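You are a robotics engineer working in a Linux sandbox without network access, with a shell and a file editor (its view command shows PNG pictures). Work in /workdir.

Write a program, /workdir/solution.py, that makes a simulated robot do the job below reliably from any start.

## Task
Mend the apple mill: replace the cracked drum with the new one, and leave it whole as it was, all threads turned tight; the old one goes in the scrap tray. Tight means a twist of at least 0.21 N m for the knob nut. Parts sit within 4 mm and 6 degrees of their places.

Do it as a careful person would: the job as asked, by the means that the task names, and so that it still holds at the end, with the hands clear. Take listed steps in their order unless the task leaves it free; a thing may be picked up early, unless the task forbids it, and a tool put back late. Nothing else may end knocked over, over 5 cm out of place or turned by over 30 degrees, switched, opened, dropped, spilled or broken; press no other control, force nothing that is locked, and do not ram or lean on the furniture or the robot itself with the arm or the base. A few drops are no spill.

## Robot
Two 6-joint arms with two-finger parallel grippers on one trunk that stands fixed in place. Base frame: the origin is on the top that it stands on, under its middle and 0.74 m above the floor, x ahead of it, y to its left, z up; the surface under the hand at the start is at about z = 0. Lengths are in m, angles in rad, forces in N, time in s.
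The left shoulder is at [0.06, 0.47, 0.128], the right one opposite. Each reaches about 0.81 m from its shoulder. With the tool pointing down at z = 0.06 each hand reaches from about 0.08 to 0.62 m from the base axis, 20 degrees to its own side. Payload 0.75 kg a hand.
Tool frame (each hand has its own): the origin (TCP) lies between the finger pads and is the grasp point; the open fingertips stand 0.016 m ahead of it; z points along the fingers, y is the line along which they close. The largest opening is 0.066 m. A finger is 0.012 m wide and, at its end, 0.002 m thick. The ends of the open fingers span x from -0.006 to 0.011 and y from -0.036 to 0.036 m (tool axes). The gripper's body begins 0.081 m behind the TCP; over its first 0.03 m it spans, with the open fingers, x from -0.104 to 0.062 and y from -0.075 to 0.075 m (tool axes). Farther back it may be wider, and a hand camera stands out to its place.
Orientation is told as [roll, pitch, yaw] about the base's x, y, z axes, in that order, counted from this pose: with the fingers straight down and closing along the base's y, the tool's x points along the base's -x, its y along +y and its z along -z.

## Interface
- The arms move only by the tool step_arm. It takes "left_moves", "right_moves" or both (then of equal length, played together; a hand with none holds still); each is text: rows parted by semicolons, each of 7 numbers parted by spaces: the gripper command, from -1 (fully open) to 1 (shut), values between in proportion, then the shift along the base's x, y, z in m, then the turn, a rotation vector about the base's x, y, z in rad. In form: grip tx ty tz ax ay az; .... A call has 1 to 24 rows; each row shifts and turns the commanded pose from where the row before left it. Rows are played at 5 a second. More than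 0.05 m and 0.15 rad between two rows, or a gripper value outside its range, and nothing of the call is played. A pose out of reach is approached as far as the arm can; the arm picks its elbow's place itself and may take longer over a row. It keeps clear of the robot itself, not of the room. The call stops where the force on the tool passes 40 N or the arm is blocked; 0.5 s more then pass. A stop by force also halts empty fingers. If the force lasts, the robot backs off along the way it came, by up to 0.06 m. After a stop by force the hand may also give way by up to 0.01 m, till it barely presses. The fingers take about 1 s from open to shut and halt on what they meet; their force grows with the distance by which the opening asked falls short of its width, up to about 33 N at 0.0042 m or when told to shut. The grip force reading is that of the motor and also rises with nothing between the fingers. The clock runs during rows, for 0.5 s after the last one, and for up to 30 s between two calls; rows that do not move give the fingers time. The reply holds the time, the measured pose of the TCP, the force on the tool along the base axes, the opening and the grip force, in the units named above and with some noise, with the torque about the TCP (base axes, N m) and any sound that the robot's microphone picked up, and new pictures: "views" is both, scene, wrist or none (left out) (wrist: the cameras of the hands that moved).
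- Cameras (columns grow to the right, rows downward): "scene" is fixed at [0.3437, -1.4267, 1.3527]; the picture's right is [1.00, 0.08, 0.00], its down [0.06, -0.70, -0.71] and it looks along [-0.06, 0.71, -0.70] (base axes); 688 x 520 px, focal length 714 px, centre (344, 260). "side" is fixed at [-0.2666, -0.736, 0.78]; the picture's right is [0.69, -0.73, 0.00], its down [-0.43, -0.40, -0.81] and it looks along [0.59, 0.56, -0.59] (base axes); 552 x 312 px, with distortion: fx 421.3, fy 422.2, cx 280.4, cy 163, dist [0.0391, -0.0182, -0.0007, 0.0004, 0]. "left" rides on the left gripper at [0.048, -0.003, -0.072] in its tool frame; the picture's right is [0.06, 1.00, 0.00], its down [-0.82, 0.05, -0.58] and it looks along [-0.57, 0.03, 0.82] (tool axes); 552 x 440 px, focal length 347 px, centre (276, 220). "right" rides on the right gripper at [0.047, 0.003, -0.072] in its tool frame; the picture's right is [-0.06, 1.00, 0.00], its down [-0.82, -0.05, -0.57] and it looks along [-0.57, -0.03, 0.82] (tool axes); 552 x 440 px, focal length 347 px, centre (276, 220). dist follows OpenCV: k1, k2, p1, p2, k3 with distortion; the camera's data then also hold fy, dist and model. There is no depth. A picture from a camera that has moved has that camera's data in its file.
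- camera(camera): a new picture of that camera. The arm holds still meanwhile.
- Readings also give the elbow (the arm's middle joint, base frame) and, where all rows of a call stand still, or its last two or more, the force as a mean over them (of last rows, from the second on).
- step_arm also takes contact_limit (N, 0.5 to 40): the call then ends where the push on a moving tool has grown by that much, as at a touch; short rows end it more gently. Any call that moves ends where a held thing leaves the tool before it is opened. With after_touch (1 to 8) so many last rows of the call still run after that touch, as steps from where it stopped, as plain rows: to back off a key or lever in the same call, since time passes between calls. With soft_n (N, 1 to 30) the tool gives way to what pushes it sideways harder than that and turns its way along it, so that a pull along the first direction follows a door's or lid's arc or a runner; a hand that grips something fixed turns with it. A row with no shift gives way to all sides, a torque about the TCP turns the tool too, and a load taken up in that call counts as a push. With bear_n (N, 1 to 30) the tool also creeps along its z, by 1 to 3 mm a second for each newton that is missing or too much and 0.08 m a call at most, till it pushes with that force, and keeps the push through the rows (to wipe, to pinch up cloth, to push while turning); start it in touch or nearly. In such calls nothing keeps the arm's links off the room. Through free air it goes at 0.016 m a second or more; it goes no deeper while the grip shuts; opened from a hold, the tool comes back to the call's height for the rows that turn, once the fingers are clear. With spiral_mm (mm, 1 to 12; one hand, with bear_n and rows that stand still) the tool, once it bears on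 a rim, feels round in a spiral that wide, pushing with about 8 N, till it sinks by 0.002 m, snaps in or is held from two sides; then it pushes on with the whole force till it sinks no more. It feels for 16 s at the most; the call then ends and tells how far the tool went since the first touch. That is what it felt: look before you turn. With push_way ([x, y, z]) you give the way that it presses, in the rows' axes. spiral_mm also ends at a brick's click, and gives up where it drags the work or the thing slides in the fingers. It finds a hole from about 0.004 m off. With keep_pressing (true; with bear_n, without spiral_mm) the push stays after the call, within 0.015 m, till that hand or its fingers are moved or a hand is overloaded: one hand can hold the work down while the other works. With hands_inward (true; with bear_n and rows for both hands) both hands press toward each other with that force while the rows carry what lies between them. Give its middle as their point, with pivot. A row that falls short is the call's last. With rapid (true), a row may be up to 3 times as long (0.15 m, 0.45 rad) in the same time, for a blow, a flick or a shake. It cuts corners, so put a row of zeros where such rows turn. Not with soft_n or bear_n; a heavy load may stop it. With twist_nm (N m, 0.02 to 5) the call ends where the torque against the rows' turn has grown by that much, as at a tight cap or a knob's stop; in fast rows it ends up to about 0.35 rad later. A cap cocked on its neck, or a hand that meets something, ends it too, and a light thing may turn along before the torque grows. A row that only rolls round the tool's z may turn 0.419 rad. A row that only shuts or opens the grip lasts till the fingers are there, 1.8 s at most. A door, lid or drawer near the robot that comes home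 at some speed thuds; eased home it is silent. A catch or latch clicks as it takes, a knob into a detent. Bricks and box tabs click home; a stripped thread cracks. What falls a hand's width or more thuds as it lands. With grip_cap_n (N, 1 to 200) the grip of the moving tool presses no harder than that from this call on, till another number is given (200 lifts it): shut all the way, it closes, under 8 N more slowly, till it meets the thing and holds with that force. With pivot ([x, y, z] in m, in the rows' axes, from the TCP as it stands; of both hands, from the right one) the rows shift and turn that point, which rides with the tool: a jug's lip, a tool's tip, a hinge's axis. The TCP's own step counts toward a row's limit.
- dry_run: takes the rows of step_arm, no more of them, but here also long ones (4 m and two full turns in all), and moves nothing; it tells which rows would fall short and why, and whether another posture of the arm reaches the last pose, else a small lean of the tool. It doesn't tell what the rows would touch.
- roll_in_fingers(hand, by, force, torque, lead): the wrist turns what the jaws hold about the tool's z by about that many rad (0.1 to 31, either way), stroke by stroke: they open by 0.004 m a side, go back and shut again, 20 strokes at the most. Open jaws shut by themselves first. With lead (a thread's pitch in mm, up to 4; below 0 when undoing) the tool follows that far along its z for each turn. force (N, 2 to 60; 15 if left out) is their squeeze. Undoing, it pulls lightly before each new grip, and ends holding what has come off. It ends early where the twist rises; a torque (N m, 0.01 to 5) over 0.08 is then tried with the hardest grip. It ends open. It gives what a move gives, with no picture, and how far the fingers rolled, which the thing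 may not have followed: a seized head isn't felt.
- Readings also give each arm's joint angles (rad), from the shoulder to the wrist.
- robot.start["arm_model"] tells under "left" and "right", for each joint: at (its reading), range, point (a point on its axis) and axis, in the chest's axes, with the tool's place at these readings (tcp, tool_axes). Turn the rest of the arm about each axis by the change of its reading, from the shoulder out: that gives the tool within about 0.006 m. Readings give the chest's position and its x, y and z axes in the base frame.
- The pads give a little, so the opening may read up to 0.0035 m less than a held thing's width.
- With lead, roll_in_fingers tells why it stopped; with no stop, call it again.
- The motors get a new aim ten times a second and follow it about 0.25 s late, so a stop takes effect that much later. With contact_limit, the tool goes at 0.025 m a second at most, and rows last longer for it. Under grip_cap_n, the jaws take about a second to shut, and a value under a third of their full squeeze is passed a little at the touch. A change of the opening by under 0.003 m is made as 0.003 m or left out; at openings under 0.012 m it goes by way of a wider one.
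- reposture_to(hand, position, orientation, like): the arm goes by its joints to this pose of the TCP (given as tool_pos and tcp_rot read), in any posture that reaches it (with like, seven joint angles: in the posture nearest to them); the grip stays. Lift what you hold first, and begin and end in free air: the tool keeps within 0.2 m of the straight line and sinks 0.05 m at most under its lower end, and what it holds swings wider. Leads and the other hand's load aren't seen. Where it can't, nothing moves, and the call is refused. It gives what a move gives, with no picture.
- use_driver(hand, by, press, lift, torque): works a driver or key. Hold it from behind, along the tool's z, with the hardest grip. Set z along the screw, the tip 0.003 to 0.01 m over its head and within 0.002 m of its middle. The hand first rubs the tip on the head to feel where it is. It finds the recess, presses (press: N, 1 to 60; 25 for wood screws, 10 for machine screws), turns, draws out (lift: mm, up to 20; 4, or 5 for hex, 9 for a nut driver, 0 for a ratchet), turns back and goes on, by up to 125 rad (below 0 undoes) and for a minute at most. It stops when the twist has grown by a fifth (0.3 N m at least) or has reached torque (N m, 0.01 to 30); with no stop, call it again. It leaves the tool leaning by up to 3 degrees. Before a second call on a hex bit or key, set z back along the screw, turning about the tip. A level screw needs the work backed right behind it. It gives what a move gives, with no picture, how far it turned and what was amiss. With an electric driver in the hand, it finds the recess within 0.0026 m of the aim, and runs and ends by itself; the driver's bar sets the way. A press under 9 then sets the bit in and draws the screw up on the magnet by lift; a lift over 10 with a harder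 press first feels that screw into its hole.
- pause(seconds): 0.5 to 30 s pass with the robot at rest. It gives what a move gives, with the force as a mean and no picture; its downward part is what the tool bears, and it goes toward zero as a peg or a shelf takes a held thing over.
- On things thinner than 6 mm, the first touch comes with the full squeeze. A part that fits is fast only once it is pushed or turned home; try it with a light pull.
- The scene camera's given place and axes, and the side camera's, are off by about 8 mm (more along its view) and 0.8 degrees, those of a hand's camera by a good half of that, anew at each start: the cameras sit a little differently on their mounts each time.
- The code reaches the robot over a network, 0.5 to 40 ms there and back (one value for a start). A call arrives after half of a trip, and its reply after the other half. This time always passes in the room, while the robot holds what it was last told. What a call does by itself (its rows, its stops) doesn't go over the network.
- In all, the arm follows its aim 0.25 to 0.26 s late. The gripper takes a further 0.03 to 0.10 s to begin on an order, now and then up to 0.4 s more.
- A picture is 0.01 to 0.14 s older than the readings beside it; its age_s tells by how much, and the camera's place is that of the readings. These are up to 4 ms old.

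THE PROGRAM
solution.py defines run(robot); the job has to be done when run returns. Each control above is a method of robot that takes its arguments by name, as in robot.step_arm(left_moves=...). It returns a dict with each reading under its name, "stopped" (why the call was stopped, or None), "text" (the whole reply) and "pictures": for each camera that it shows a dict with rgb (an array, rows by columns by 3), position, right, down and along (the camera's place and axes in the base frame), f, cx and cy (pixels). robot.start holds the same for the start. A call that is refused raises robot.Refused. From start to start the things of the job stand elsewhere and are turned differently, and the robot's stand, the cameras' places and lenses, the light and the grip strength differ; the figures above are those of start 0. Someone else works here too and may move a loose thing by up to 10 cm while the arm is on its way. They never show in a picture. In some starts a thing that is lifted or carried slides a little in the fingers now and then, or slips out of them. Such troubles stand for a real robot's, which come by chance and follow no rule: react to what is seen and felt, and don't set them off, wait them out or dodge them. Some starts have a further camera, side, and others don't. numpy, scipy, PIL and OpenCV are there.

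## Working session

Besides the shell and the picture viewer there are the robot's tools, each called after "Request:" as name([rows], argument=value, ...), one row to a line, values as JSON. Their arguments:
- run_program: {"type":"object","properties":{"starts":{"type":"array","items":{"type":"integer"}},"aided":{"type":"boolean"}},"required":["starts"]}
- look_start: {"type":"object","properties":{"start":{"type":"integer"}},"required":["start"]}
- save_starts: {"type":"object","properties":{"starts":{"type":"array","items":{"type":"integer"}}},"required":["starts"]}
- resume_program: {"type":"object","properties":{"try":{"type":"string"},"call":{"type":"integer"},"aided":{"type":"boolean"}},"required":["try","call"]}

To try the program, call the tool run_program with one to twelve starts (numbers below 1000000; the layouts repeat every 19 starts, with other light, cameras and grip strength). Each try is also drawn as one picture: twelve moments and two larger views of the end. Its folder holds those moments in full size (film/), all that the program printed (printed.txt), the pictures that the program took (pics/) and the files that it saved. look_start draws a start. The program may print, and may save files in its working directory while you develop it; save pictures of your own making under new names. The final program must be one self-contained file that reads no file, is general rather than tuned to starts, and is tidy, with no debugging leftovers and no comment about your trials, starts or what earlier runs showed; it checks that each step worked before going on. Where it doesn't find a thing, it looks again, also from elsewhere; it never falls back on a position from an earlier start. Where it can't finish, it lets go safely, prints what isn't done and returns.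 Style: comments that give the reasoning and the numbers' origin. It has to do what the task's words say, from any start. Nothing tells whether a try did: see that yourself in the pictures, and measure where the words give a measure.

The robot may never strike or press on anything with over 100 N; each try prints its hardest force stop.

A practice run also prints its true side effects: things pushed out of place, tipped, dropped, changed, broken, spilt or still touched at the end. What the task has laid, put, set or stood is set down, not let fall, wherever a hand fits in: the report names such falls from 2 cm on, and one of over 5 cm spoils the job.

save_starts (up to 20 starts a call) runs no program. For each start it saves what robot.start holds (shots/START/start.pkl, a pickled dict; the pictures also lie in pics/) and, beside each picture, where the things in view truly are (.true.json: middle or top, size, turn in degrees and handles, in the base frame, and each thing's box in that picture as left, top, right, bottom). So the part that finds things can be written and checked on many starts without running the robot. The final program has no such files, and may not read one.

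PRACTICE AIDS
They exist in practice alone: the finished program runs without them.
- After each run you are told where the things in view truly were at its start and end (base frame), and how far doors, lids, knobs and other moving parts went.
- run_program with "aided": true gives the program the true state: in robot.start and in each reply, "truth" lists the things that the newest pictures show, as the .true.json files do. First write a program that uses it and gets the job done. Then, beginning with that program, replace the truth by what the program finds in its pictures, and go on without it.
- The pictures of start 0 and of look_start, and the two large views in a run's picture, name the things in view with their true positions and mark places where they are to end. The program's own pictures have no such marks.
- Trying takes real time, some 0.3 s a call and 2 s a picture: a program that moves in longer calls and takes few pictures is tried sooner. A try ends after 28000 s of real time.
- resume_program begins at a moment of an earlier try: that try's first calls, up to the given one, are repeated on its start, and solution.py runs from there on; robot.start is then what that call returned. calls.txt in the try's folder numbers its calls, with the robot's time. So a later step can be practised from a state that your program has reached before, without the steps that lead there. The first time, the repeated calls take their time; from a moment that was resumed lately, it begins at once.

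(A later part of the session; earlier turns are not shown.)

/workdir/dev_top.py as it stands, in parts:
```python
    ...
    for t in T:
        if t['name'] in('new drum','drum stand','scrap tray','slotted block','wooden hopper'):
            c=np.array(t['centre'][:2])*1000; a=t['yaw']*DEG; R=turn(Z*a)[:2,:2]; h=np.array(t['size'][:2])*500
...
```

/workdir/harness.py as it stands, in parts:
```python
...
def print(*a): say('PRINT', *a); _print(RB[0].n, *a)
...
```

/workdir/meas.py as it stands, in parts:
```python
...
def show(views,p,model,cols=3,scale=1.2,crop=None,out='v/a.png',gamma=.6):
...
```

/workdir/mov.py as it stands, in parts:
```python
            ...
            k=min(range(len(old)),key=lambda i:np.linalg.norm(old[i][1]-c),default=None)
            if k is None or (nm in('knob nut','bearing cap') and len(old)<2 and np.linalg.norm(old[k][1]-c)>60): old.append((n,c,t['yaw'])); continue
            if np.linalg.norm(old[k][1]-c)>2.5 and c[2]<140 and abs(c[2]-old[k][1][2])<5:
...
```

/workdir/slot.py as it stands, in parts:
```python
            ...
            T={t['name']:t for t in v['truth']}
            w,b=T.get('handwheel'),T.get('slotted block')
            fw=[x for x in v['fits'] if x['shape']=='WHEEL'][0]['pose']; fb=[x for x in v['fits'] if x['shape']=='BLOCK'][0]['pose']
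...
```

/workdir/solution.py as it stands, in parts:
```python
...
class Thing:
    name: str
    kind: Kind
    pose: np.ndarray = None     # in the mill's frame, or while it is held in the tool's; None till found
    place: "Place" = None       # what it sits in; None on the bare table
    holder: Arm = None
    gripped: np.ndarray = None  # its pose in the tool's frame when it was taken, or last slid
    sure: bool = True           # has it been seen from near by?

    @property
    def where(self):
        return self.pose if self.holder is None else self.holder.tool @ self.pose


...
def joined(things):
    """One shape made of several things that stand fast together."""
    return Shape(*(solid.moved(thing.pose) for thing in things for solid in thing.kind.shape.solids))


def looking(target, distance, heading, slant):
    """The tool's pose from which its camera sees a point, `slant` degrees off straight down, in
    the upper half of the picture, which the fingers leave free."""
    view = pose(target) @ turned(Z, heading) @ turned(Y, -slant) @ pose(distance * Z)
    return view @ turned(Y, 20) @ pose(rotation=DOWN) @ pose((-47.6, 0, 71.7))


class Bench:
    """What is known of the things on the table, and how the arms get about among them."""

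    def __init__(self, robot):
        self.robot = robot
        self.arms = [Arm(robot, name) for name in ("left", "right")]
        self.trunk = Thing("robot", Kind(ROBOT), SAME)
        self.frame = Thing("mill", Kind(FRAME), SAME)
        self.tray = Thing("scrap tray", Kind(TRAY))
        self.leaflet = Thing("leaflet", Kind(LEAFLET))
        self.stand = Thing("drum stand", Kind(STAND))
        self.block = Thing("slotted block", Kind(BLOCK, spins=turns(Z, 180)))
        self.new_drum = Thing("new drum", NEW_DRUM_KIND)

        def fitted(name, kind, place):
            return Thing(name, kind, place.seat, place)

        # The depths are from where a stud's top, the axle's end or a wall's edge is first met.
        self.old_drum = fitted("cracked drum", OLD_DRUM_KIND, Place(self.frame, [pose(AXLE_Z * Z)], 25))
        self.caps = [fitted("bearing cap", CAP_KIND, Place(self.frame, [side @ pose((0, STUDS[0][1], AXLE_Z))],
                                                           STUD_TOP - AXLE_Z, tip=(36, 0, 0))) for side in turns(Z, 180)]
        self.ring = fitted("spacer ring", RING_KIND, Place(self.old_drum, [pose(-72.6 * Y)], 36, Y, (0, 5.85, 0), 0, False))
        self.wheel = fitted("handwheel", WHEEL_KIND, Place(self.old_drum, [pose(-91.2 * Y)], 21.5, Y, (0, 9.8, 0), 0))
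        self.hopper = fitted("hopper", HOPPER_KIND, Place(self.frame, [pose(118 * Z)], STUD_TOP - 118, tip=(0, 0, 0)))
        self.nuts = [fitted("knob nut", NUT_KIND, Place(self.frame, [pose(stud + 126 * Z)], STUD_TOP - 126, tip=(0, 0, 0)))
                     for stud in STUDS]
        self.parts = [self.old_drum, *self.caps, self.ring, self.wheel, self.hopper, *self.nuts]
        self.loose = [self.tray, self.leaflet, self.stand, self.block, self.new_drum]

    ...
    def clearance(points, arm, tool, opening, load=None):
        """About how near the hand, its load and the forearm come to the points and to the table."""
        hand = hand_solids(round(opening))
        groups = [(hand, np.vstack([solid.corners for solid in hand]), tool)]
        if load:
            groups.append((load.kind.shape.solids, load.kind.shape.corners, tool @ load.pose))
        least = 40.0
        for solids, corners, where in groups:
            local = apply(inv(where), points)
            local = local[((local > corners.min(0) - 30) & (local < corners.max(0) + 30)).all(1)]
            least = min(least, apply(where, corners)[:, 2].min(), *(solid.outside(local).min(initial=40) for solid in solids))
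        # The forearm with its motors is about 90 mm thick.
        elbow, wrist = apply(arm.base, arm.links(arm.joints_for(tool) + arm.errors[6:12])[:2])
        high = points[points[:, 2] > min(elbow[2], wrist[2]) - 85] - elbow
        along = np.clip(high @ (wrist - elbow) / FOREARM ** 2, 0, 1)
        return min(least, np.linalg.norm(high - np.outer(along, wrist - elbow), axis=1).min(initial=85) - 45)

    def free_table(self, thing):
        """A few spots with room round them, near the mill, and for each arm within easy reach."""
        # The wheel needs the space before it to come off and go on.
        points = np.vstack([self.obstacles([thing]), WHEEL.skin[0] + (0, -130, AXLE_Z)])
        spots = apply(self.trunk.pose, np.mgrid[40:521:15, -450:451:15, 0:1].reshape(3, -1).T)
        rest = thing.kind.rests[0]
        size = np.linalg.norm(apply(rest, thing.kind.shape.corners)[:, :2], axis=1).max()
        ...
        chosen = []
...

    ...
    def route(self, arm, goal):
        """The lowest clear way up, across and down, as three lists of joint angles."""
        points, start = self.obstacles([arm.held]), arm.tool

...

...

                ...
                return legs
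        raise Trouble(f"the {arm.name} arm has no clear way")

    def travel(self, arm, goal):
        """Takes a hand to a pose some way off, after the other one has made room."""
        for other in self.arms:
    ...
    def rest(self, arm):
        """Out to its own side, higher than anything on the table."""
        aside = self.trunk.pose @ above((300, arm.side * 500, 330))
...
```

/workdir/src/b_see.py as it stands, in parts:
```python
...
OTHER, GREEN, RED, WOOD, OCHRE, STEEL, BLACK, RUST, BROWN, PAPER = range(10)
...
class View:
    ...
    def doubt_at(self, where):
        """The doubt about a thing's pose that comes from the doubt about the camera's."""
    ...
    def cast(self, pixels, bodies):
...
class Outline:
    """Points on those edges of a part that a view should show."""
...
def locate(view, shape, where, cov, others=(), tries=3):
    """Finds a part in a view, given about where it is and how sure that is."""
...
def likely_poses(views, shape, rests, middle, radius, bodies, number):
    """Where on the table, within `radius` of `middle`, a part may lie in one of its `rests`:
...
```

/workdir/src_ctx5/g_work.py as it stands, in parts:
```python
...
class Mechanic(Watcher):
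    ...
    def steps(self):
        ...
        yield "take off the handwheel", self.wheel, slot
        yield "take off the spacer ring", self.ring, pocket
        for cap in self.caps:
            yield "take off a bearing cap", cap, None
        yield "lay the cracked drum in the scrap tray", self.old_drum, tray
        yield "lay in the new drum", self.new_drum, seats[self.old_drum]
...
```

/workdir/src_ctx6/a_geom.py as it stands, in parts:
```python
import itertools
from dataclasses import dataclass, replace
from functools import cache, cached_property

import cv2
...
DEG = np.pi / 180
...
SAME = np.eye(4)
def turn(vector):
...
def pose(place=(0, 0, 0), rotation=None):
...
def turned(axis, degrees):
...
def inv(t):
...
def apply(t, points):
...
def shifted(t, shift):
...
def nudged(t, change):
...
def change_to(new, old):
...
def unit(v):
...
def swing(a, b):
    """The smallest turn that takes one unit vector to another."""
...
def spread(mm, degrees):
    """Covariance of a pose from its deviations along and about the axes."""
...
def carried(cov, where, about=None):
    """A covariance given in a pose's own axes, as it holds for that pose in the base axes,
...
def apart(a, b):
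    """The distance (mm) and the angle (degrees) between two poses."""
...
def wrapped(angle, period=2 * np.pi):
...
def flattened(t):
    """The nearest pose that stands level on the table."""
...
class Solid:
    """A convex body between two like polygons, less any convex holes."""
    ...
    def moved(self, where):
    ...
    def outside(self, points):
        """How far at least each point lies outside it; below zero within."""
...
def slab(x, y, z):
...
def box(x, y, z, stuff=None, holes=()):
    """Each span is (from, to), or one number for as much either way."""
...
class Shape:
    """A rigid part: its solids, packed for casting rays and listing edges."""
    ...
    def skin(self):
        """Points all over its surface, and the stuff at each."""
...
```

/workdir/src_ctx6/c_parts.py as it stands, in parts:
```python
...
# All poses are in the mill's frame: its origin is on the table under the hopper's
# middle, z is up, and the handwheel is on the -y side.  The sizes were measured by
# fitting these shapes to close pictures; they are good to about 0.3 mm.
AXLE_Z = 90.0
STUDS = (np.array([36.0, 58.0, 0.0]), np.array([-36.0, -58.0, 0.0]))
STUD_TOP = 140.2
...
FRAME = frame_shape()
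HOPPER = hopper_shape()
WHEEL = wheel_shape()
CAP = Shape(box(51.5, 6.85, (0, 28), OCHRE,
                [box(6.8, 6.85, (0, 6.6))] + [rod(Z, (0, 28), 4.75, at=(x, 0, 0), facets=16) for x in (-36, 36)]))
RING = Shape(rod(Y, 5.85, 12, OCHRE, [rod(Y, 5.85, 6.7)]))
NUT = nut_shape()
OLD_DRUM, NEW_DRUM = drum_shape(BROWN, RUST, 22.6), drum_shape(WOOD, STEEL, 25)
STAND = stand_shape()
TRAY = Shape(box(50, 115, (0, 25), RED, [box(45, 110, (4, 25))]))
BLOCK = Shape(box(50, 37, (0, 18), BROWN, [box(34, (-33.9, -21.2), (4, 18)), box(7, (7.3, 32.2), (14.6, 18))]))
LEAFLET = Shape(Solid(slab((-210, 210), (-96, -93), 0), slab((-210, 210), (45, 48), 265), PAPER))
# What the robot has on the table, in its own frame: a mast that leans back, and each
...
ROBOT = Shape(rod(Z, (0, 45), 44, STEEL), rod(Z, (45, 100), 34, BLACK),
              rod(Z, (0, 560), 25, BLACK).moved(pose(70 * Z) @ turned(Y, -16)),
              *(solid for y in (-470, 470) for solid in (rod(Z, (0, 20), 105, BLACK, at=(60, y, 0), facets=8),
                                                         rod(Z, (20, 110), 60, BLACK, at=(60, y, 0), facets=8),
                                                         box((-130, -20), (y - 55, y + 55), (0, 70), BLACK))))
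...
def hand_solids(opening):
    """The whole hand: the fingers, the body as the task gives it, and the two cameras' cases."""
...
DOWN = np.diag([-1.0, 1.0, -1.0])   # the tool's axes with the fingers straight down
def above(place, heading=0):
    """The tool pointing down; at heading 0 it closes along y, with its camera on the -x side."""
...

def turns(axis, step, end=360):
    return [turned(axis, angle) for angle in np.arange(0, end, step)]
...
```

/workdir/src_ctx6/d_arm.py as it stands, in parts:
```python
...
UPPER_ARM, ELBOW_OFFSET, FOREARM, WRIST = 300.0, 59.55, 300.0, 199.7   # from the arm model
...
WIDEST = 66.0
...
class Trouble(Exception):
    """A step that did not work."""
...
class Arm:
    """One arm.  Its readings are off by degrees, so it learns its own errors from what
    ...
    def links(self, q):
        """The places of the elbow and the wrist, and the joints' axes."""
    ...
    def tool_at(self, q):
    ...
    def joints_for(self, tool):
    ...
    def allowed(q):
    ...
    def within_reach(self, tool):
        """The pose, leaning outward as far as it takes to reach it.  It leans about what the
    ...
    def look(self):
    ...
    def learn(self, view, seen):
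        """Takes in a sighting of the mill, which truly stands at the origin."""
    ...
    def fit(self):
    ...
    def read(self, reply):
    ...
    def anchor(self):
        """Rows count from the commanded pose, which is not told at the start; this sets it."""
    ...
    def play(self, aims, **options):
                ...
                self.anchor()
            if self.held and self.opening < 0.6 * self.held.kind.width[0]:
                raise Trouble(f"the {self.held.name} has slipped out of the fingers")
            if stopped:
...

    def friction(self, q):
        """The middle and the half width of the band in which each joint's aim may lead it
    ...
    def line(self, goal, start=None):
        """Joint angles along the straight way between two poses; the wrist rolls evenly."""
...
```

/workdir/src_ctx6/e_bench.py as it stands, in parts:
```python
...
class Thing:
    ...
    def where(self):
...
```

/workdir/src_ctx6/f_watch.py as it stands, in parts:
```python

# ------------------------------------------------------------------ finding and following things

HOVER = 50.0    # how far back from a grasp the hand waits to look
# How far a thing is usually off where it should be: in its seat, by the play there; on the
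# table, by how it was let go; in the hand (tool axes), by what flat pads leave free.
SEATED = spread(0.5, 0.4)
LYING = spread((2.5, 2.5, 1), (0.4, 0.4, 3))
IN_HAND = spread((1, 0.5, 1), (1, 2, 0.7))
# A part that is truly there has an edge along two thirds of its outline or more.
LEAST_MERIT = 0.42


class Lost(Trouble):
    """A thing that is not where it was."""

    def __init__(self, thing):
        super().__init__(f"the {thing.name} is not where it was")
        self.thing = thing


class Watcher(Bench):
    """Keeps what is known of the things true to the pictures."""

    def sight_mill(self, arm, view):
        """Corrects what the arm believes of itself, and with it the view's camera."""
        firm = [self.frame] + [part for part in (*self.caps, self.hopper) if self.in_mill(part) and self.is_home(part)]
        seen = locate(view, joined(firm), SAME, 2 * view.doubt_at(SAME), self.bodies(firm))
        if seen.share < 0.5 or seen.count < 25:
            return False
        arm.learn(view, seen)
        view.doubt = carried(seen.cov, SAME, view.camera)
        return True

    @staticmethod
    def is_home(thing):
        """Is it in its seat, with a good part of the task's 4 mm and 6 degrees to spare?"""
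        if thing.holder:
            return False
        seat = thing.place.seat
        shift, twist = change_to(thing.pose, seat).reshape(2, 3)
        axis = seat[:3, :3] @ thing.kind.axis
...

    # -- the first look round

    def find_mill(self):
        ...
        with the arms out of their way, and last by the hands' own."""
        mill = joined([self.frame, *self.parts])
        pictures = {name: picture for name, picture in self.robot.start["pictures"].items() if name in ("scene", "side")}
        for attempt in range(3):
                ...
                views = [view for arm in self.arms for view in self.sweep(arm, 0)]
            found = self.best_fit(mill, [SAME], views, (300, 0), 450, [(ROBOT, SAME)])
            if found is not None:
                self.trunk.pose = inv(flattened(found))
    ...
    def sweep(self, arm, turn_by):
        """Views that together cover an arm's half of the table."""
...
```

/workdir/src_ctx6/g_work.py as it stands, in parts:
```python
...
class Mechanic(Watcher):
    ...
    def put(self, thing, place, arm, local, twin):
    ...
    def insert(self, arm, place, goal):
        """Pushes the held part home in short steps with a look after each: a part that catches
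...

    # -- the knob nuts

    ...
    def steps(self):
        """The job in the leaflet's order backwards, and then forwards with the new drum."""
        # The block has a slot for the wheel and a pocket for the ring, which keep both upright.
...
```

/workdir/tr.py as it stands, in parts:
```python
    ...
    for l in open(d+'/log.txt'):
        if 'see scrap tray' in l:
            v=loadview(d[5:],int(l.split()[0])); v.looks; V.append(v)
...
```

View /workdir/v/a.png

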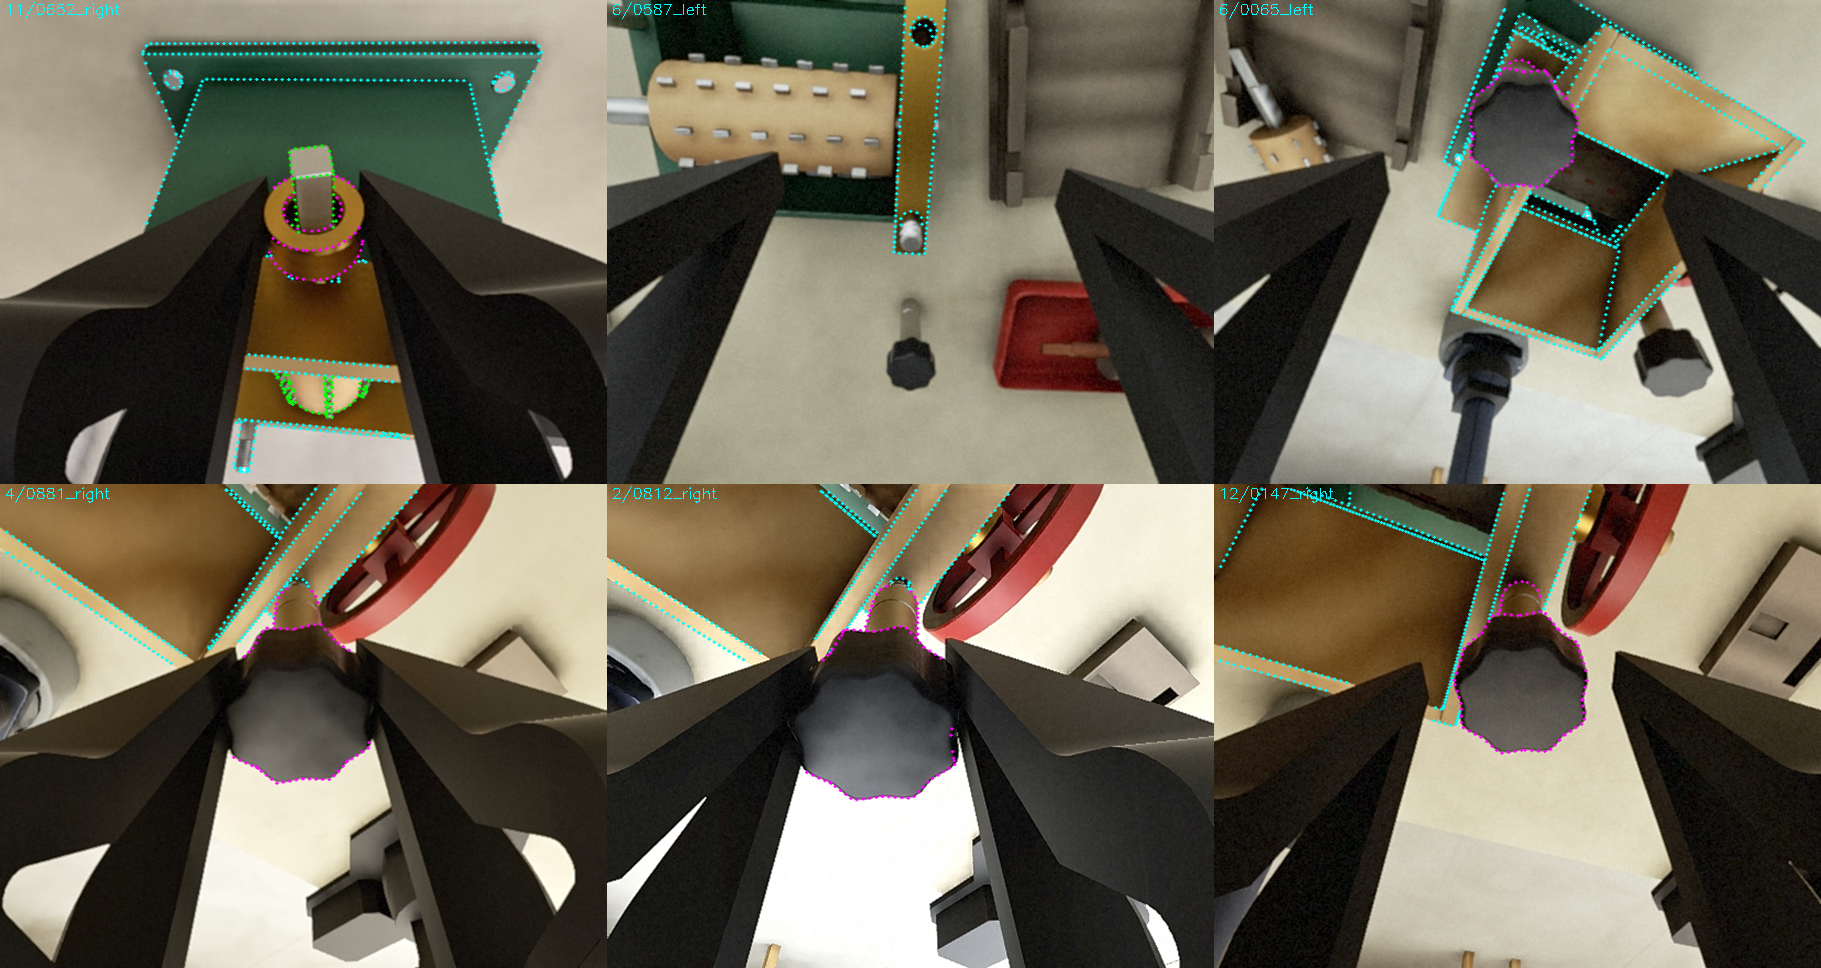

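```bash
cd /workdir && python3 - <<'EOF'
p='src/a_geom.py'; s=open(p).read()
s=s.replace("import itertools\nfrom dataclasses import dataclass, replace\n","import itertools\nfrom contextlib import suppress\nfrom dataclasses import dataclass, field, replace\n")
open(p,'w').write(s)

p='src/c_parts.py'; s=open(p).read()
s=s.replace('''TRAY = Shape(box(50, 115, (0, 25), RED, [box(45, 110, (4, 25))]))''','''# The tray's edges are rounded, so only its silhouette is sharp.
TRAY = Shape(Solid(slab((-47, 47), (-112, 112), 0), slab((-50, 50), (-115, 115), 25), RED, [box(45, 110, (4, 25))]),
             creases=False)''')
s=s.replace("LEAFLET = Shape(Solid(slab((-210, 210), (-96, -93), 0), slab((-210, 210), (45, 48), 265), PAPER))","LEAFLET = Shape(Solid(slab((-210, 210), (-95, -92), 0), slab((-210, 210), (51, 54), 263), PAPER))")
a=s.index('def turns(axis')
s=s[:a]+'''def turns(axis, step, end=360, start=0):
    return [turned(axis, angle) for angle in np.arange(start, end, step)]


@dataclass(eq=False)
class Grasp:
    tool: np.ndarray    # its pose in the part's frame
    width: float        # what the opening reads with the part between the fingers
    opening: float      # of the fingers as they come and go


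def grasps(tools, leans, pinch, width, opening):
    """Ways to put the tool's point `pinch` where one of `tools` is, with the camera on either
    side, leaning about the line along which the fingers close."""
    return [Grasp(tool @ side @ turned(Y, lean) @ pose(np.negative(pinch)), width, opening)
            for tool in tools for side in turns(Z, 180) for lean in leans]


@dataclass(eq=False)
class Kind:
    shape: Shape
    downs: tuple = (-Z,)        # what may point down on the table: first as wanted, then each a quarter turn farther off
    spins: tuple = (SAME,)      # turns that leave it so alike that only a close look tells
    twins: tuple = (SAME,)      # turns that change nothing
    ways: tuple = ()            # to grasp it
    axis: tuple = (0, 0, 0)     # along which it may slide and about which it may roll

    @cached_property
    def grasps(self):
        """Those of its ways in which the open hand keeps off the part itself."""
        return [grasp for grasp in self.ways
                if min(solid.outside(apply(inv(grasp.tool), self.shape.skin[0])).min() for solid in hand_solids(grasp.opening)) > 1]

    @cached_property
    def rests(self):
        upright = [pose(rotation=turn(swing(unit(down), -Z) if down[2] < 0.99 else np.pi * Y)) for down in self.downs]
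        return [shifted(t, -apply(t, self.shape.corners)[:, 2].min() * Z) for t in upright]

    def levelled(self, where):
        """A pose on the table without the small tilt that its measuring gave it."""
        for down in self.downs:
            tilt = swing(where[:3, :3] @ unit(down), -Z)
            if np.linalg.norm(tilt) < 4 * DEG:
                return nudged(where, np.r_[0, 0, 0, tilt])
        return where


# Grasps that lean by 45 degrees or more are for a part that has fallen over: it is taken
# leaning one way and set down leaning the other, which gives it a quarter turn.
# The pads' middle lies 2.5 mm off the TCP, and the fingertips 16 mm ahead of it.
PADS, TIPS = (2.5, 0, 0), (3.3, 0, 12)

# The nut is held on two lobes a side, with the fingertips 4 mm below its head: lower, they
# would brush the hopper.  Fallen, it lies on head and foot, and is taken by the sleeve.
NUT_GRIP = 72.0
NUT_KIND = Kind(NUT, downs=(-Z, np.array([0.917, 0.38, -0.12]), Z), twins=turns(Z, 45), spins=turns(Z, 11.25, 45), axis=Z,
                ways=grasps([above(NUT_GRIP * Z, heading) for heading in np.arange(22.5, 180, 45)], [0], (0, 0, 0), 30.5, 46)
                + grasps([above(38 * Z, heading) for heading in np.arange(0, 180, 22.5)], (-60, 60, -120, 120), (3.3, 0, 10), 15.5, 32))
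# The hopper is too wide for the fingers, so it is taken by one of its two upright walls.
HOPPER_KIND = Kind(HOPPER, ways=grasps([above((0, y, 48)) for y in (-42.85, 42.85)], (0, -15, 15, -30, 30), PADS, 5.3, 26))
# The wheel is taken by its rim, with its middle so far off the tool's axis that the camera
# sees both ends of the rim.  Fallen, it lies on hub or handle, and a finger goes between two spokes.
WHEEL_KIND = Kind(WHEEL, downs=(-Z, Y, np.array([0, -0.92, 0.39])), spins=turns(Y, 15), axis=Y,
                  ways=grasps([roll @ above((0, 0, 0)) for roll in turns(Y, 15, 121, -120)], [0], (-12.4, 0, 46.3), 11.5, 36)
                  + grasps([roll @ above((45.2, 0, 0), 90) for roll in turns(Y, 90, start=45)], (-50, 50, -130, 130), TIPS, 9.5, 24))
# The ring is taken by the fingertips, leaning so that the camera looks into its bore.
RING_KIND = Kind(RING, downs=(-Z, Y), twins=[flip @ roll for flip in turns(Z, 180) for roll in turns(Y, 15)], axis=Y,
                 ways=grasps([roll @ above((0, 0, 0), 90) for roll in turns(Y, 15)], (-20, -30, -55), (-1, 0, 11), 22.7, 38))
# A cap is taken by the fingertips and toward its stud, where the drum leaves room for a finger.
# One that lies on its side can only be stood on its end, and from there be laid upright.
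CAP_KIND = Kind(CAP, downs=(-Z, -X, Y, Z),
                ways=grasps([above((21, 0, 24))], (0, -15, 15, -30, 30, -45, 45), TIPS, 13.7, 27)
                + grasps([pose((21, 0, 6))], (0, -45, 45), TIPS, 13.7, 27)
                + grasps([pose((21, -1.5, 14)) @ turned(X, -90)], (0, -45, 45), TIPS, 27.7, 44))
# With its teeth a drum is a prism of sixteen faces, and lies still only on one of them.
DRUM_FACES = turns(Y, 22.5, start=11.25)
OLD_DRUM_KIND, NEW_DRUM_KIND = (
    Kind(shape, twins=turns(Y, 90), spins=[flip @ roll for flip in turns(Z, 180) for roll in turns(Y, 15, 90)], axis=Y,
         ways=grasps([roll @ above((0, -4, 0), 90) for roll in DRUM_FACES], (0, -15, 15, -30, 30), (2.5, 0, 9), 46, 64))
    for shape in (OLD_DRUM, NEW_DRUM))
'''
open(p,'w').write(s)

p='src/d_arm.py'; s=open(p).read()
s=s.replace('''            if self.held and self.opening < 0.6 * self.held.kind.width[0]:
                raise''','''            if self.has_dropped():
                raise''')
s=s.replace('''    def friction(self, q):''','''    def has_dropped(self):
        return self.held and self.opening < 0.5 * self.held.grasp.width

    def friction(self, q):''')
open(p,'w').write(s)
EOF
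python3 - <<'EOF'
import sys; sys.path.insert(0,'/workdir')
from lib import *
for n in 'NUT HOPPER WHEEL RING CAP NEW_DRUM'.split():
    k=globals()[n+'_KIND']; t=time.time(); print(n,len(k.ways),len(k.grasps),'%.1fs'%(time.time()-t), sorted({(g.width) for g in k.grasps}), [round(r[2,3],1) for r in k.rests])
    for r in k.rests:
        ok=[]
        for g in k.grasps:
            t=r@g.tool; c=np.vstack([s.corners for s in hand_solids(g.opening)])
            if t[2,2]<-.3 and apply(t,c)[:,2].min()>0.5: ok.append((g.width,round(np.arccos(-t[2,2])/DEG),round(apply(t,c)[:,2].min(),1)))
        print('    ',len(ok),sorted(set(ok))[:14])
EOF
```

```text
NUT 72 72 0.0s [15.5, 30.5] [np.float64(-1.0), np.float64(7.9), np.float64(79.8)]
     24 [(15.5, 60, np.float64(20.4)), (30.5, 0, np.float64(55.2))]
     4 [(15.5, 23, np.float64(5.0)), (15.5, 23, np.float64(5.3)), (15.5, 37, np.float64(4.6)), (15.5, 37, np.float64(5.0))]
     16 [(15.5, 60, np.float64(25.2))]
HOPPER 20 20 0.0s [5.3] [np.float64(0.0)]
     20 [(5.3, 0, np.float64(32.2)), (5.3, 15, np.float64(31.2)), (5.3, 15, np.float64(31.7)), (5.3, 30, np.float64(31.3)), (5.3, 30, np.float64(32.4))]
WHEEL 66 62 0.1s [9.5, 11.5] [np.float64(49.8), np.float64(9.8), np.float64(24.7)]
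     26 [(9.5, 63, np.float64(12.9)), (9.5, 63, np.float64(39.2)), (11.5, 0, np.float64(80.3)), (11.5, 15, np.float64(73.8)), (11.5, 15, np.float64(82.1)), (11.5, 30, np.float64(65.7)), (11.5, 30, np.float64(81.7)), (11.5, 45, np.float64(56.5)), (11.5, 45, np.float64(75.0)), (11.5, 60, np.float64(30.9)), (11.5, 60, np.float64(37.8))]
     12 [(9.5, 40, np.float64(3.5)), (9.5, 40, np.float64(3.9))]
     10 [(9.5, 28, np.float64(3.1)), (9.5, 28, np.float64(3.3)), (9.5, 28, np.float64(28.1)), (9.5, 28, np.float64(28.3)), (9.5, 58, np.float64(18.4))]
RING 144 144 0.0s [22.7] [np.float64(11.9), np.float64(5.9)]
     6 [(22.7, 20, np.float64(4.1)), (22.7, 30, np.float64(2.9)), (22.7, 55, np.float64(0.5))]
     24 [(22.7, 35, np.float64(1.7))]
CAP 26 26 0.0s [13.7, 27.7] [np.float64(0.0), np.float64(51.5), np.float64(6.8), np.float64(28.0)]
     14 [(13.7, 0, np.float64(20.2)), (13.7, 15, np.float64(19.0)), (13.7, 15, np.float64(19.1)), (13.7, 30, np.float64(18.1)), (13.7, 30, np.float64(18.4)), (13.7, 45, np.float64(13.9)), (13.7, 45, np.float64(17.6))]
     8 [(13.7, 45, np.float64(62.4)), (13.7, 45, np.float64(66.1)), (13.7, 60, np.float64(22.9)), (13.7, 60, np.float64(56.9)), (27.7, 45, np.float64(62.4)), (27.7, 45, np.float64(66.1))]
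     4 [(27.7, 0, np.float64(4.5)), (27.7, 45, np.float64(1.9))]
     6 [(13.7, 0, np.float64(18.2)), (13.7, 45, np.float64(11.9)), (13.7, 45, np.float64(15.6))]
NEW_DRUM 160 160 0.1s [46] [np.float64(25.0)]
     24 [(46, 11, np.float64(11.8)), (46, 19, np.float64(10.4)), (46, 19, np.float64(11.0)), (46, 32, np.float64(9.7)), (46, 32, np.float64(10.7)), (46, 34, np.float64(0.7))]
```

```bash
cd /workdir && cat > src/e_bench.py <<'EOF'


# ------------------------------------------------------------------ the bench, and planning on it

HOVER = 50.0    # how far back from a grasp the hand waits to look
# Someone may move a loose thing unseen, so the hands cross the table above the tallest part on it:
# the wheel in its slot.
CROSSING = 120.0


@dataclass(eq=False)
class Thing:
    name: str
    kind: Kind
    pose: np.ndarray = None     # in the mill's frame, or while it is held in the tool's; None till found
    place: "Place" = None       # what it sits in; None on the bare table
    places: list = field(default_factory=list)  # that it has been in or on its way to
    holder: Arm = None
    grasp: Grasp = None
    gripped: np.ndarray = None  # its pose in the tool's frame when it was taken, or last slid
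    sure: bool = True           # has a close look told which way round it is?
    lost: bool = False

    @property
    def where(self):
        return self.pose if self.holder is None else self.holder.tool @ self.pose


@dataclass(eq=False)
class Place:
    host: Thing                 # None for the bare table
    poses: list                 # that a part may take there, in the host's frame
    length: float = 0.0         # of the way from the part's first touch to such a pose
    way: tuple = (0, 0, -1)     # along which it goes in, in the host's frame
    tip: tuple = None           # the part's point that has to meet a hole or a stud, if any has to
    push: float = 2.0           # how far past the pose it is pushed to be sure that it is home
    turning: bool = True        # has the part to turn as the host turns?
    lean: float = 35.0          # how far the tool may lean there, in degrees
    play: float = 4.0           # how far beside its way a part is still in it
    costs: list = None          # of the poses, where some are better than others

    @property
    def slid(self):
        """How far the host has slid along the way in.  The drum has play along its axle, and
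        what goes on the axle is to end where it was in the mill, wherever the drum is."""
        host = self.host
        return (host.pose - host.place.seat)[:3, 3] @ self.way if host and host.place and not host.holder else 0.0

    @property
    def depth(self):
        return self.length - self.slid

    @property
    def origin(self):
        return SAME if self.host is None else self.host.pose @ pose(np.multiply(self.way, -self.slid))

    @property
    def inward(self):
        return self.origin[:3, :3] @ self.way

    @property
    def seat(self):
        return self.origin @ self.poses[0]

    def holds(self, where):
        """Is a part with this pose in the place, or on its way into it?"""
        off = np.array([(self.origin @ local - where)[:3, 3] for local in self.poses])
        along = off @ self.inward
        return bool(((along > -6) & (along < self.depth) & (np.linalg.norm(np.cross(off, self.inward), axis=1) < self.play)).any())


TABLE_TOP = Place(None, [], lean=72)


@dataclass
class Move:
    place: Place
    arm: Arm
    grasp: Grasp
    local: np.ndarray   # the part's pose in the place
    twin: np.ndarray    # the turn, of those that change nothing, with which it goes there


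def joined(things):
    """One shape made of several things that stand fast together."""
    return Shape(*(solid.moved(thing.pose) for thing in things for solid in thing.kind.shape.solids))


def looking(target, distance, heading, slant, aside=0):
    """The tool's pose from which its camera sees a point, `slant` degrees off straight down, in
    the upper half of the picture, which the fingers leave free, and `aside` degrees off its middle."""
    view = pose(target) @ turned(Z, heading) @ turned(Y, -slant) @ pose(distance * Z)
    return view @ turned(X, aside) @ turned(Y, 20) @ pose(rotation=DOWN) @ pose((-47.6, 0, 71.7))


def hand_corners(opening):
    return np.vstack([solid.corners for solid in hand_solids(round(opening))])


def lowest_point(arm, tool):
    """The height of the hand or of its load, whichever is lower."""
    load = apply(arm.held.pose, arm.held.kind.shape.corners) if arm.held else np.zeros((0, 3))
    return apply(tool, np.vstack([hand_corners(arm.opening), load]))[:, 2].min()


class Bench:
    """What is known of the things on the table, and how the arms get about among them."""

    def __init__(self, robot):
        self.robot = robot
        self.arms = [Arm(robot, name) for name in ("left", "right")]
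        self.trunk = Thing("robot", Kind(ROBOT), SAME)
        self.frame = Thing("mill", Kind(FRAME), SAME)
        self.tray = Thing("scrap tray", Kind(TRAY))
        self.leaflet = Thing("leaflet", Kind(LEAFLET))
        self.stand = Thing("drum stand", Kind(STAND))
        self.block = Thing("slotted block", Kind(BLOCK, spins=turns(Z, 180)))
        self.new_drum = Thing("new drum", NEW_DRUM_KIND)

        def fitted(name, kind, host, where, length, **details):
            place = Place(host, [where], length, **details)
            return Thing(name, kind, place.seat, place, [place])

        # The lengths are from where a stud's top, the axle's end or a wall's edge is first met.
        self.old_drum = fitted("cracked drum", OLD_DRUM_KIND, self.frame, pose(AXLE_Z * Z), 25)
        self.caps = [fitted("bearing cap", CAP_KIND, self.frame, side @ pose((0, STUDS[0][1], AXLE_Z)), STUD_TOP - AXLE_Z,
                            tip=(36, 0, 0)) for side in turns(Z, 180)]
        self.ring = fitted("spacer ring", RING_KIND, self.old_drum, pose(-72.6 * Y), 36,
                           way=Y, tip=(0, 5.85, 0), push=0.5, turning=False)
        self.wheel = fitted("handwheel", WHEEL_KIND, self.old_drum, pose(-91.2 * Y), 21.5, way=Y, tip=(0, 9.8, 0), push=0.5)
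        self.hopper = fitted("hopper", HOPPER_KIND, self.frame, pose(118 * Z), STUD_TOP - 118, tip=(0, 0, 0))
        self.nuts = [fitted("knob nut", NUT_KIND, self.frame, pose(stud + 126 * Z), STUD_TOP - 126, tip=(0, 0, 0), lean=10)
                     for stud in STUDS]
        self.parts = [self.old_drum, *self.caps, self.ring, self.wheel, self.hopper, *self.nuts]
        self.loose = [self.tray, self.leaflet, self.stand, self.block, self.new_drum]

    def bodies(self, but=()):
        return [(thing.kind.shape, thing.where) for thing in (self.trunk, self.frame, *self.parts, *self.loose)
                if thing.pose is not None and thing not in but]

    def in_mill(self, thing):
        return thing is self.frame or bool(thing and thing.place and self.in_mill(thing.place.host))

    # -- room

    def obstacles(self, but=()):
        return np.vstack([apply(where, shape.skin[0]) for shape, where in self.bodies(but)])

    @staticmethod
    def clearance(points, arm, tool, opening, load=None):
        """About how near the hand, its load and the forearm come to the points and to the table."""
        groups = [(hand_solids(round(opening)), hand_corners(opening), tool)]
        if load:
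            groups.append((load.kind.shape.solids, load.kind.shape.corners, tool @ load.pose))
        least = 40.0
        for solids, corners, where in groups:
            local = apply(inv(where), points)
            local = local[((local > corners.min(0) - 30) & (local < corners.max(0) + 30)).all(1)]
            least = min(least, apply(where, corners)[:, 2].min(), *(solid.outside(local).min(initial=40) for solid in solids))
        # The forearm with its motors is about 90 mm thick.
        elbow, wrist = apply(arm.base, arm.links(arm.joints_for(tool) + arm.errors[6:12])[:2])
        high = points[points[:, 2] > min(elbow[2], wrist[2]) - 85] - elbow
        along = np.clip(high @ (wrist - elbow) / FOREARM ** 2, 0, 1)
        return min(least, np.linalg.norm(high - np.outer(along, wrist - elbow), axis=1).min(initial=85) - 45)

    def free_table(self, thing, rest):
        """A few spots with room round them, near the mill, and for each arm within easy reach."""
        # The wheel needs the space before it to come off and go on.
        points = np.vstack([self.obstacles([thing]), WHEEL.skin[0] + (0, -130, AXLE_Z)])
        spots = apply(self.trunk.pose, np.mgrid[40:521:15, -450:451:15, 0:1].reshape(3, -1).T)
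        size = np.linalg.norm(apply(rest, thing.kind.shape.corners)[:, :2], axis=1).max()
        room = cKDTree(points[points[:, 2] < 330, :2]).query(spots[:, :2])[0] - size
        # The open fingers need 45 mm beside a thing; more makes every grasp possible.
        cost = np.where(room < 20, np.inf, (np.maximum(70 - room, 0) / 15) ** 2) + (np.linalg.norm(spots, axis=1) / 200) ** 2
        chosen = []
        for arm in self.arms:
            span = np.linalg.norm((spots - apply(arm.base, arm.shoulder))[:, :2], axis=1)
            left = cost + (np.maximum(abs(span - 370) - 110, 0) / 30) ** 2
            for _ in range(4):
                chosen.append(left.argmin())
                left[np.linalg.norm(spots - spots[chosen[-1]], axis=1) < 80] = np.inf
        chosen = [k for k in set(chosen) if np.isfinite(cost[k])]
        return replace(TABLE_TOP, poses=[pose(spots[k]) @ yaw @ rest for k in chosen for yaw in turns(Z, 45)],
                       costs=np.repeat(cost[chosen], 8))

    # -- choosing how to take a thing and where to put it

    def choose(self, thing, place):
        """The move into a place that has the least effort and the most room; None if no arm can do it."""
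        points, origin = self.obstacles([thing]), thing.place or TABLE_TOP

        def ends(tool, at):
            return tool, shifted(tool, -(at.depth + 4) * at.inward)

        def effort(arm, tool, at):
            return max(map(arm.effort, ends(tool, at))) if -tool[2, 2] > np.cos(at.lean * DEG) else np.inf

        def crowding(arm, grasp, where, at):
            tool = where @ grasp.tool
            room = min(self.clearance(points, arm, arm.within_reach(tool @ pose(-HOVER * Z)), WIDEST),
                       *(self.clearance(points, arm, end, grasp.opening) for end in ends(tool, at)))
            return np.inf if room < 0.5 else (max(14 - room, 0) / 4) ** 2

        @cache
        def crowding_at_source(arm, grasp):
            return 0 if thing.holder else crowding(arm, grasp, thing.pose, origin)

        if thing.holder:
            holds = [(0, thing.holder, replace(thing.grasp, tool=inv(thing.pose)))]
        else:
            holds = [(effort(arm, thing.pose @ grasp.tool, origin), arm, grasp) for arm in self.arms for grasp in thing.kind.grasps]
        moves, host = [], place.origin
        for cost, arm, grasp in (hold for hold in holds if np.isfinite(hold[0])):
            roll = arm.joints_for(thing.where @ grasp.tool)[5]
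            for (i, local), twin in itertools.product(enumerate(place.poses), thing.kind.twins if place.host else [SAME]):
                tool = host @ local @ twin @ grasp.tool
                total = cost + effort(arm, tool, place) + (0 if place.costs is None else place.costs[i])
                if np.isfinite(total):
                    moves.append((total + 0.15 * abs(arm.joints_for(tool)[5] - roll), Move(place, arm, grasp, local, twin)))
        # Room takes long to work out, so that is done only for moves that may still be the best.
        least, best = np.inf, None
        for total, move in sorted(moves, key=lambda item: item[0]):
            if total < least and (total := total + crowding_at_source(move.arm, move.grasp)) < least:
                total += crowding(move.arm, move.grasp, host @ move.local @ move.twin, place)
                if total < least:
                    least, best = total, move
        return best

    # -- getting there

    def route(self, arm, goal):
        """The lowest clear way up, across and down, as three lists of joint angles."""
        points, start = self.obstacles([arm.held]), arm.tool

        def room(tool):
            return self.clearance(points, arm, tool, arm.opening, arm.held)

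        # A fast move keeps 20 mm off everything, but its ends may lie in narrow places.
        ends = [(end, min(room(end), 5) - 2) for end in (start, goal)]

        def clear(path):
            for q in path[::-2]:
                tool = arm.tool_at(q)
                needed = min(least + 0.2 * np.linalg.norm(change_to(tool, end) * (1, 1, 0, 0, 0, 80)) for end, least in ends)
                if not arm.allowed(q) or room(tool) < min(needed, 20):
                    return False
            return True

        far = np.linalg.norm((goal - start)[:2, 3]) > 60
        lowest = max(end[2, 3] + far * max(CROSSING - lowest_point(arm, end), 0) for end in (start, goal))
        # A swing of the first joint to either side gets round the mast.
        for detour, height in itertools.product((0, 0.3, -0.3, 0.6, -0.6), np.arange(lowest, max(lowest + 1, 400), 20)):
            up, over = (end if height < end[2, 3] + 1 else arm.within_reach(shifted(end, (height - end[2, 3]) * Z))
                        for end in (start, goal))
            first, last = arm.joints_for(up), arm.joints_for(over)
            shares = np.linspace(0, 1, 3 + int(np.linalg.norm((last - first) * (50, 50, 30, 20, 20, 10)) + 100 * abs(detour)))
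            across = [first + share * (last - first) + detour * np.sin(share * np.pi) * np.eye(6)[0] for share in shares]
            down = arm.line(goal, over)
            if clear(across) and clear(down):
                return arm.line(up), across, down
        raise Trouble(f"the {arm.name} arm has no clear way")

    def travel(self, arm, goal):
        """Takes a hand to a pose some way off, after the other one has made room."""
        for other in self.arms:
            if other is not arm:
                self.rest(other)
        self.go(arm, goal)

    def go(self, arm, goal):
        for leg, speed in zip(self.route(arm, goal), (10, 18, 12) if arm.held else (16, 27, 16)):
            if abs(np.array(leg) - arm.q).max() > 0.01:
                arm.follow(leg, speed)
        arm.local = SAME
        arm.anchor()

    def rest(self, arm):
        """Out to its own side, higher than anything on the table."""
        aside = self.trunk.pose @ above((300, arm.side * 500, 330))
        if apart(arm.tool, aside)[0] > 60:
            self.go(arm, aside)
EOF
python3 - <<'EOF'
p='/workdir/src/f_watch.py'; s=open(p).read()
a=s.index('    # -- the first look round')
head='''

# ------------------------------------------------------------------ finding and following things

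# How far a thing is usually off where it should be: in its seat, by the play there; on the
# table, by how it was let go; in the hand (tool axes), by what flat pads leave free.
SEATED = spread(0.5, 0.4)
LYING = spread((2.5, 2.5, 1), (0.4, 0.4, 3))
IN_HAND = spread((1, 0.5, 1), (1, 2, 0.7))
# A part that is truly there has an edge along about two thirds of its outline.  A fit that may
# roam finds chance edges along up to half of it, and so has to be better.
LEAST_MERIT, LEAST_ROAMING_MERIT = 0.42, 0.53


class Lost(Trouble):
    """A thing that is not where it was; it is marked to be searched for."""

    def __init__(self, thing):
        super().__init__(f"the {thing.name} is not where it was")
        thing.lost = True


class Watcher(Bench):
    """Keeps what is known of the things true to the pictures."""

    def sight_mill(self, arm, view, doubted=None):
        """Corrects what the arm believes of itself, and with it the view's camera."""
        firm = [self.frame] + [part for part in (*self.caps, self.hopper) if part is not doubted and self.is_home(part)]
        seen = locate(view, joined(firm), SAME, 2 * view.doubt_at(SAME), self.bodies(firm))
        if seen.share < 0.5 or seen.count < 25:
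            return False
        arm.learn(view, seen)
        view.doubt = carried(seen.cov, SAME, view.camera)
        return True

    def is_home(self, thing):
        """Is it in its seat in the mill, with some of the task's 4 mm and 6 degrees to spare?"""
        if thing.holder or not self.in_mill(thing):
            return False
        seat = thing.place.seat
        shift, twist = change_to(thing.pose, seat).reshape(2, 3)
        axis = seat[:3, :3] @ thing.kind.axis
        if not axis.any():
            return np.linalg.norm(shift) < 3.3 and np.linalg.norm(twist) < 4 * DEG
        return np.linalg.norm(shift) < 3.3 and thing.pose[:3, :3] @ thing.kind.axis @ axis > np.cos(4 * DEG)

    def expected(self, view, thing):
        """Where a thing should show in a view, how far it may be off in the usual way, and how
        much farther after a slide or a push."""
        if thing.holder:
            where = thing.holder.tool @ thing.gripped
            cov = carried(IN_HAND, thing.holder.tool, where)
            more = 15 * cov + spread(2, 1)
        elif self.is_home(thing):
            # Only its slide along its axis and its roll are kept from the last look.
            seat = thing.place.seat
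            axis = seat[:3, :3] @ thing.kind.axis
            where = nudged(seat, (change_to(thing.pose, seat).reshape(2, 3) @ np.outer(axis, axis)).ravel())
            cov, more = SEATED + view.doubt_at(where), spread(4, 3)
        else:
            # The table tells a thing's tilt better than a picture does, unless it lies on something else.
            where = thing.kind.levelled(thing.pose) if thing.kind.ways else flattened(thing.pose)
            tilt = 3 if where is thing.pose else 0.3
            cov, more = LYING + view.doubt_at(where), spread((10, 10, 3), (tilt, tilt, 10))
        axis = where[:3, :3] @ thing.kind.axis
        free = np.kron(np.diag([1.0, 4 * DEG]) ** 2, np.outer(axis, axis))
        return where, cov + free, more + 15 * free

    def follow(self, view, thing, doubting=False):
        """Fits a thing where it should be, and again with room for a slide or a push, which is
        believed only if it fits clearly better.  What is home in the mill stays there, and is
        doubted only on request.  Tells whether the thing was seen."""
        (where, cov, more), shape, others = self.expected(view, thing), thing.kind.shape, self.bodies([thing])
        spins, home = [SAME] if thing.sure else thing.kind.spins, self.is_home(thing)
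        seen = usual = max((locate(view, shape, where @ spin, cov, others) for spin in spins), key=lambda fit: fit.merit)
        if doubting or not home:
            unusual = locate(view, shape, where if thing.sure else usual.pose, cov + more, others)
            if unusual.merit > max(usual.merit + (0.15 if home else 0.08), LEAST_ROAMING_MERIT):
                seen = unusual
        if seen.merit < LEAST_MERIT:
            return False
        thing.pose = inv(thing.holder.tool) @ seen.pose if thing.holder else seen.pose
        if thing.holder and (seen is not usual or not thing.sure):
            thing.gripped = thing.pose
        thing.sure = True
        return True

    def watch(self, arm, thing):
        """One look for all that a step depends on: the mill, what the hand holds, and the thing
        that it goes to.  What sits in the mill may be too hidden to be seen; a loose thing has to show."""
        view = arm.look()
        if self.in_mill(thing):
            self.sight_mill(arm, view)
        if arm.held:
            self.follow(view, arm.held)
        if thing not in (None, self.frame) and not self.follow(view, thing) and not self.is_home(thing):
            raise Lost(thing)

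    def vantages(self, thing, nearest):
        """Poses from which a hand has a good view of a thing, each from another side.  A hand
        that holds something looks past it."""
        shape, points = thing.kind.shape, self.obstacles([arm.held for arm in self.arms])
        target, marks = apply(thing.pose, shape.middle), apply(thing.pose, shape.skin[0][::len(shape.skin[0]) // 30])
        options = []
        for arm, heading, slant in itertools.product(self.arms, range(0, 360, 30), (10, 30, 45)):
            for aside, farther in itertools.product((-24, 24) if arm.held else (0,), (0, 50, 110)):
                tool = looking(target, nearest + farther, heading, slant, aside)
                if np.isfinite(arm.effort(tool)) and self.clearance(points, arm, tool, arm.opening, arm.held) > 25:
                    eye = (tool @ arm.mount)[:3, 3]
                    hidden = np.any([other.cast(apply(inv(where), eye), (marks - eye) @ where[:3, :3])[0] < 0.98
                                     for other, where in self.bodies([thing, arm.held])], 0)
                    # A view from straight above tells little of a thing's height.
                    cost = arm.effort(tool) + 20 * hidden.mean() + farther / 50 + (slant < 20) + apart(tool, arm.tool)[0] / 300
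                    options.append((cost, arm, heading, tool))
                    break
        used = []
        for _, arm, heading, tool in sorted(options, key=lambda option: option[0]):
            if all(abs(wrapped(heading - other, 360)) > 50 for other in used) and self.can_go(arm, tool):
                used.append(heading)
                yield arm, tool

    def can_go(self, arm, goal):
        try:
            return bool(self.route(arm, goal))
        except Trouble:
            return False

    def sees(self, arm, thing):
        """A look with no trust in where a thing was put."""
        view = arm.look()
        if self.in_mill(thing):
            self.sight_mill(arm, view, thing)
        return self.follow(view, thing, doubting=True)

    def inspect(self, thing):
        """A close look, which also tells which way round a thing lies."""
        for arm, tool in itertools.islice(self.vantages(thing, 110 + 1.4 * thing.kind.shape.radius), 2):
            self.travel(arm, tool)
            if self.sees(arm, thing):
                return
        raise Lost(thing)

    @staticmethod
    def best_fit(shape, guesses, views, others):
        """Of some rough poses, the one that comes to fit the views best; None if none fits them."""
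        best, most = None, LEAST_MERIT
        for where in guesses:
            # A guess is good to a few cells of the chart that it was taken from.
            cov, seen = spread([max(shape.radius / 12, 5)] * 2 + [3], (3, 3, 7)), []
            # Each view starts from what the one before it found, so they have to agree.
            for view in sorted(views, key=lambda view: -len(Outline(view, shape, where, others).points))[:3]:
                seen.append(locate(view, shape, where, cov + view.doubt_at(where), others))
                if seen[-1].merit > LEAST_MERIT:
                    where, cov = seen[-1].pose, seen[-1].cov + view.doubt_at(where) + SEATED
            merit = np.average([fit.merit for fit in seen], weights=[fit.count / max(fit.share, 0.01) + 1 for fit in seen])
            if merit > most:
                best, most = where, merit
        return best

    def find(self, thing, views, middle, radius, guesses=()):
        """Looks for a thing on the table within `radius` of `middle`, and at some further poses.
        What sits in it goes along with it."""
        riders = [part for part in self.parts if part.place and part.place.host is thing and not part.holder]
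        shape, others = thing.kind.shape, self.bodies([thing, *riders])
        on_table = likely_poses(views, shape, thing.kind.rests, middle, radius, others, 6)
        found = self.best_fit(shape, [*on_table, *guesses], views, others)
        if found is None:
            return False
        if not thing.kind.ways:
            found = flattened(found)
            # Of two poses that only a close look tells apart, the one nearer its last is taken.
            if thing.pose is not None:
                found = min((found @ spin for spin in thing.kind.spins), key=lambda where: apart(where, thing.pose)[1])
        for part in riders:
            part.pose = found @ inv(thing.pose) @ part.pose
        thing.pose, thing.sure, thing.lost = found, False, False
        thing.place = next((place for place in thing.places if place.holds(found)), None)
        return True

    def search(self, thing):
        """Looks for a thing that was moved or has fallen: round its last place first, from side
        after side, and then all over the table."""
        last, views = thing.pose, []
        # What fell may have stayed on anything below where it was.
        height = apply(last, thing.kind.shape.corners)[:, 2].min()
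        below = [shifted(last, -fall * Z) for fall in np.arange(0, max(height - 5, 1), 10)]
        middle = last[:3, 3] * (1, 1, 0)
        for arm, tool in self.vantages(replace(thing, pose=below[len(below) // 2]), 280 + thing.kind.shape.radius):
            self.travel(arm, tool)
            views.append(arm.look())
            if len(views) > 1 and self.find(thing, views, middle, 170, below):
                return
        views += [view for arm in self.arms for turn_by in (0, 50) for view in self.sweep(arm, turn_by)]
        if not self.find(thing, views, apply(self.trunk.pose, 300 * X), 500):
            raise Trouble(f"the {thing.name} is nowhere to be seen")

'''
s=head+s[a:]
s=s.replace('''            found = self.best_fit(mill, [SAME], views, (300, 0), 450, [(ROBOT, SAME)])
''','''            found = self.best_fit(mill, likely_poses(views, mill, [SAME], (300, 0), 450, robot, 6), views, robot)
''').replace("        mill = joined([self.frame, *self.parts])\n","        mill, robot = joined([self.frame, *self.parts]), [(ROBOT, SAME)]\n")
open(p,'w').write(s)
EOF
```

```text
(no output)
```

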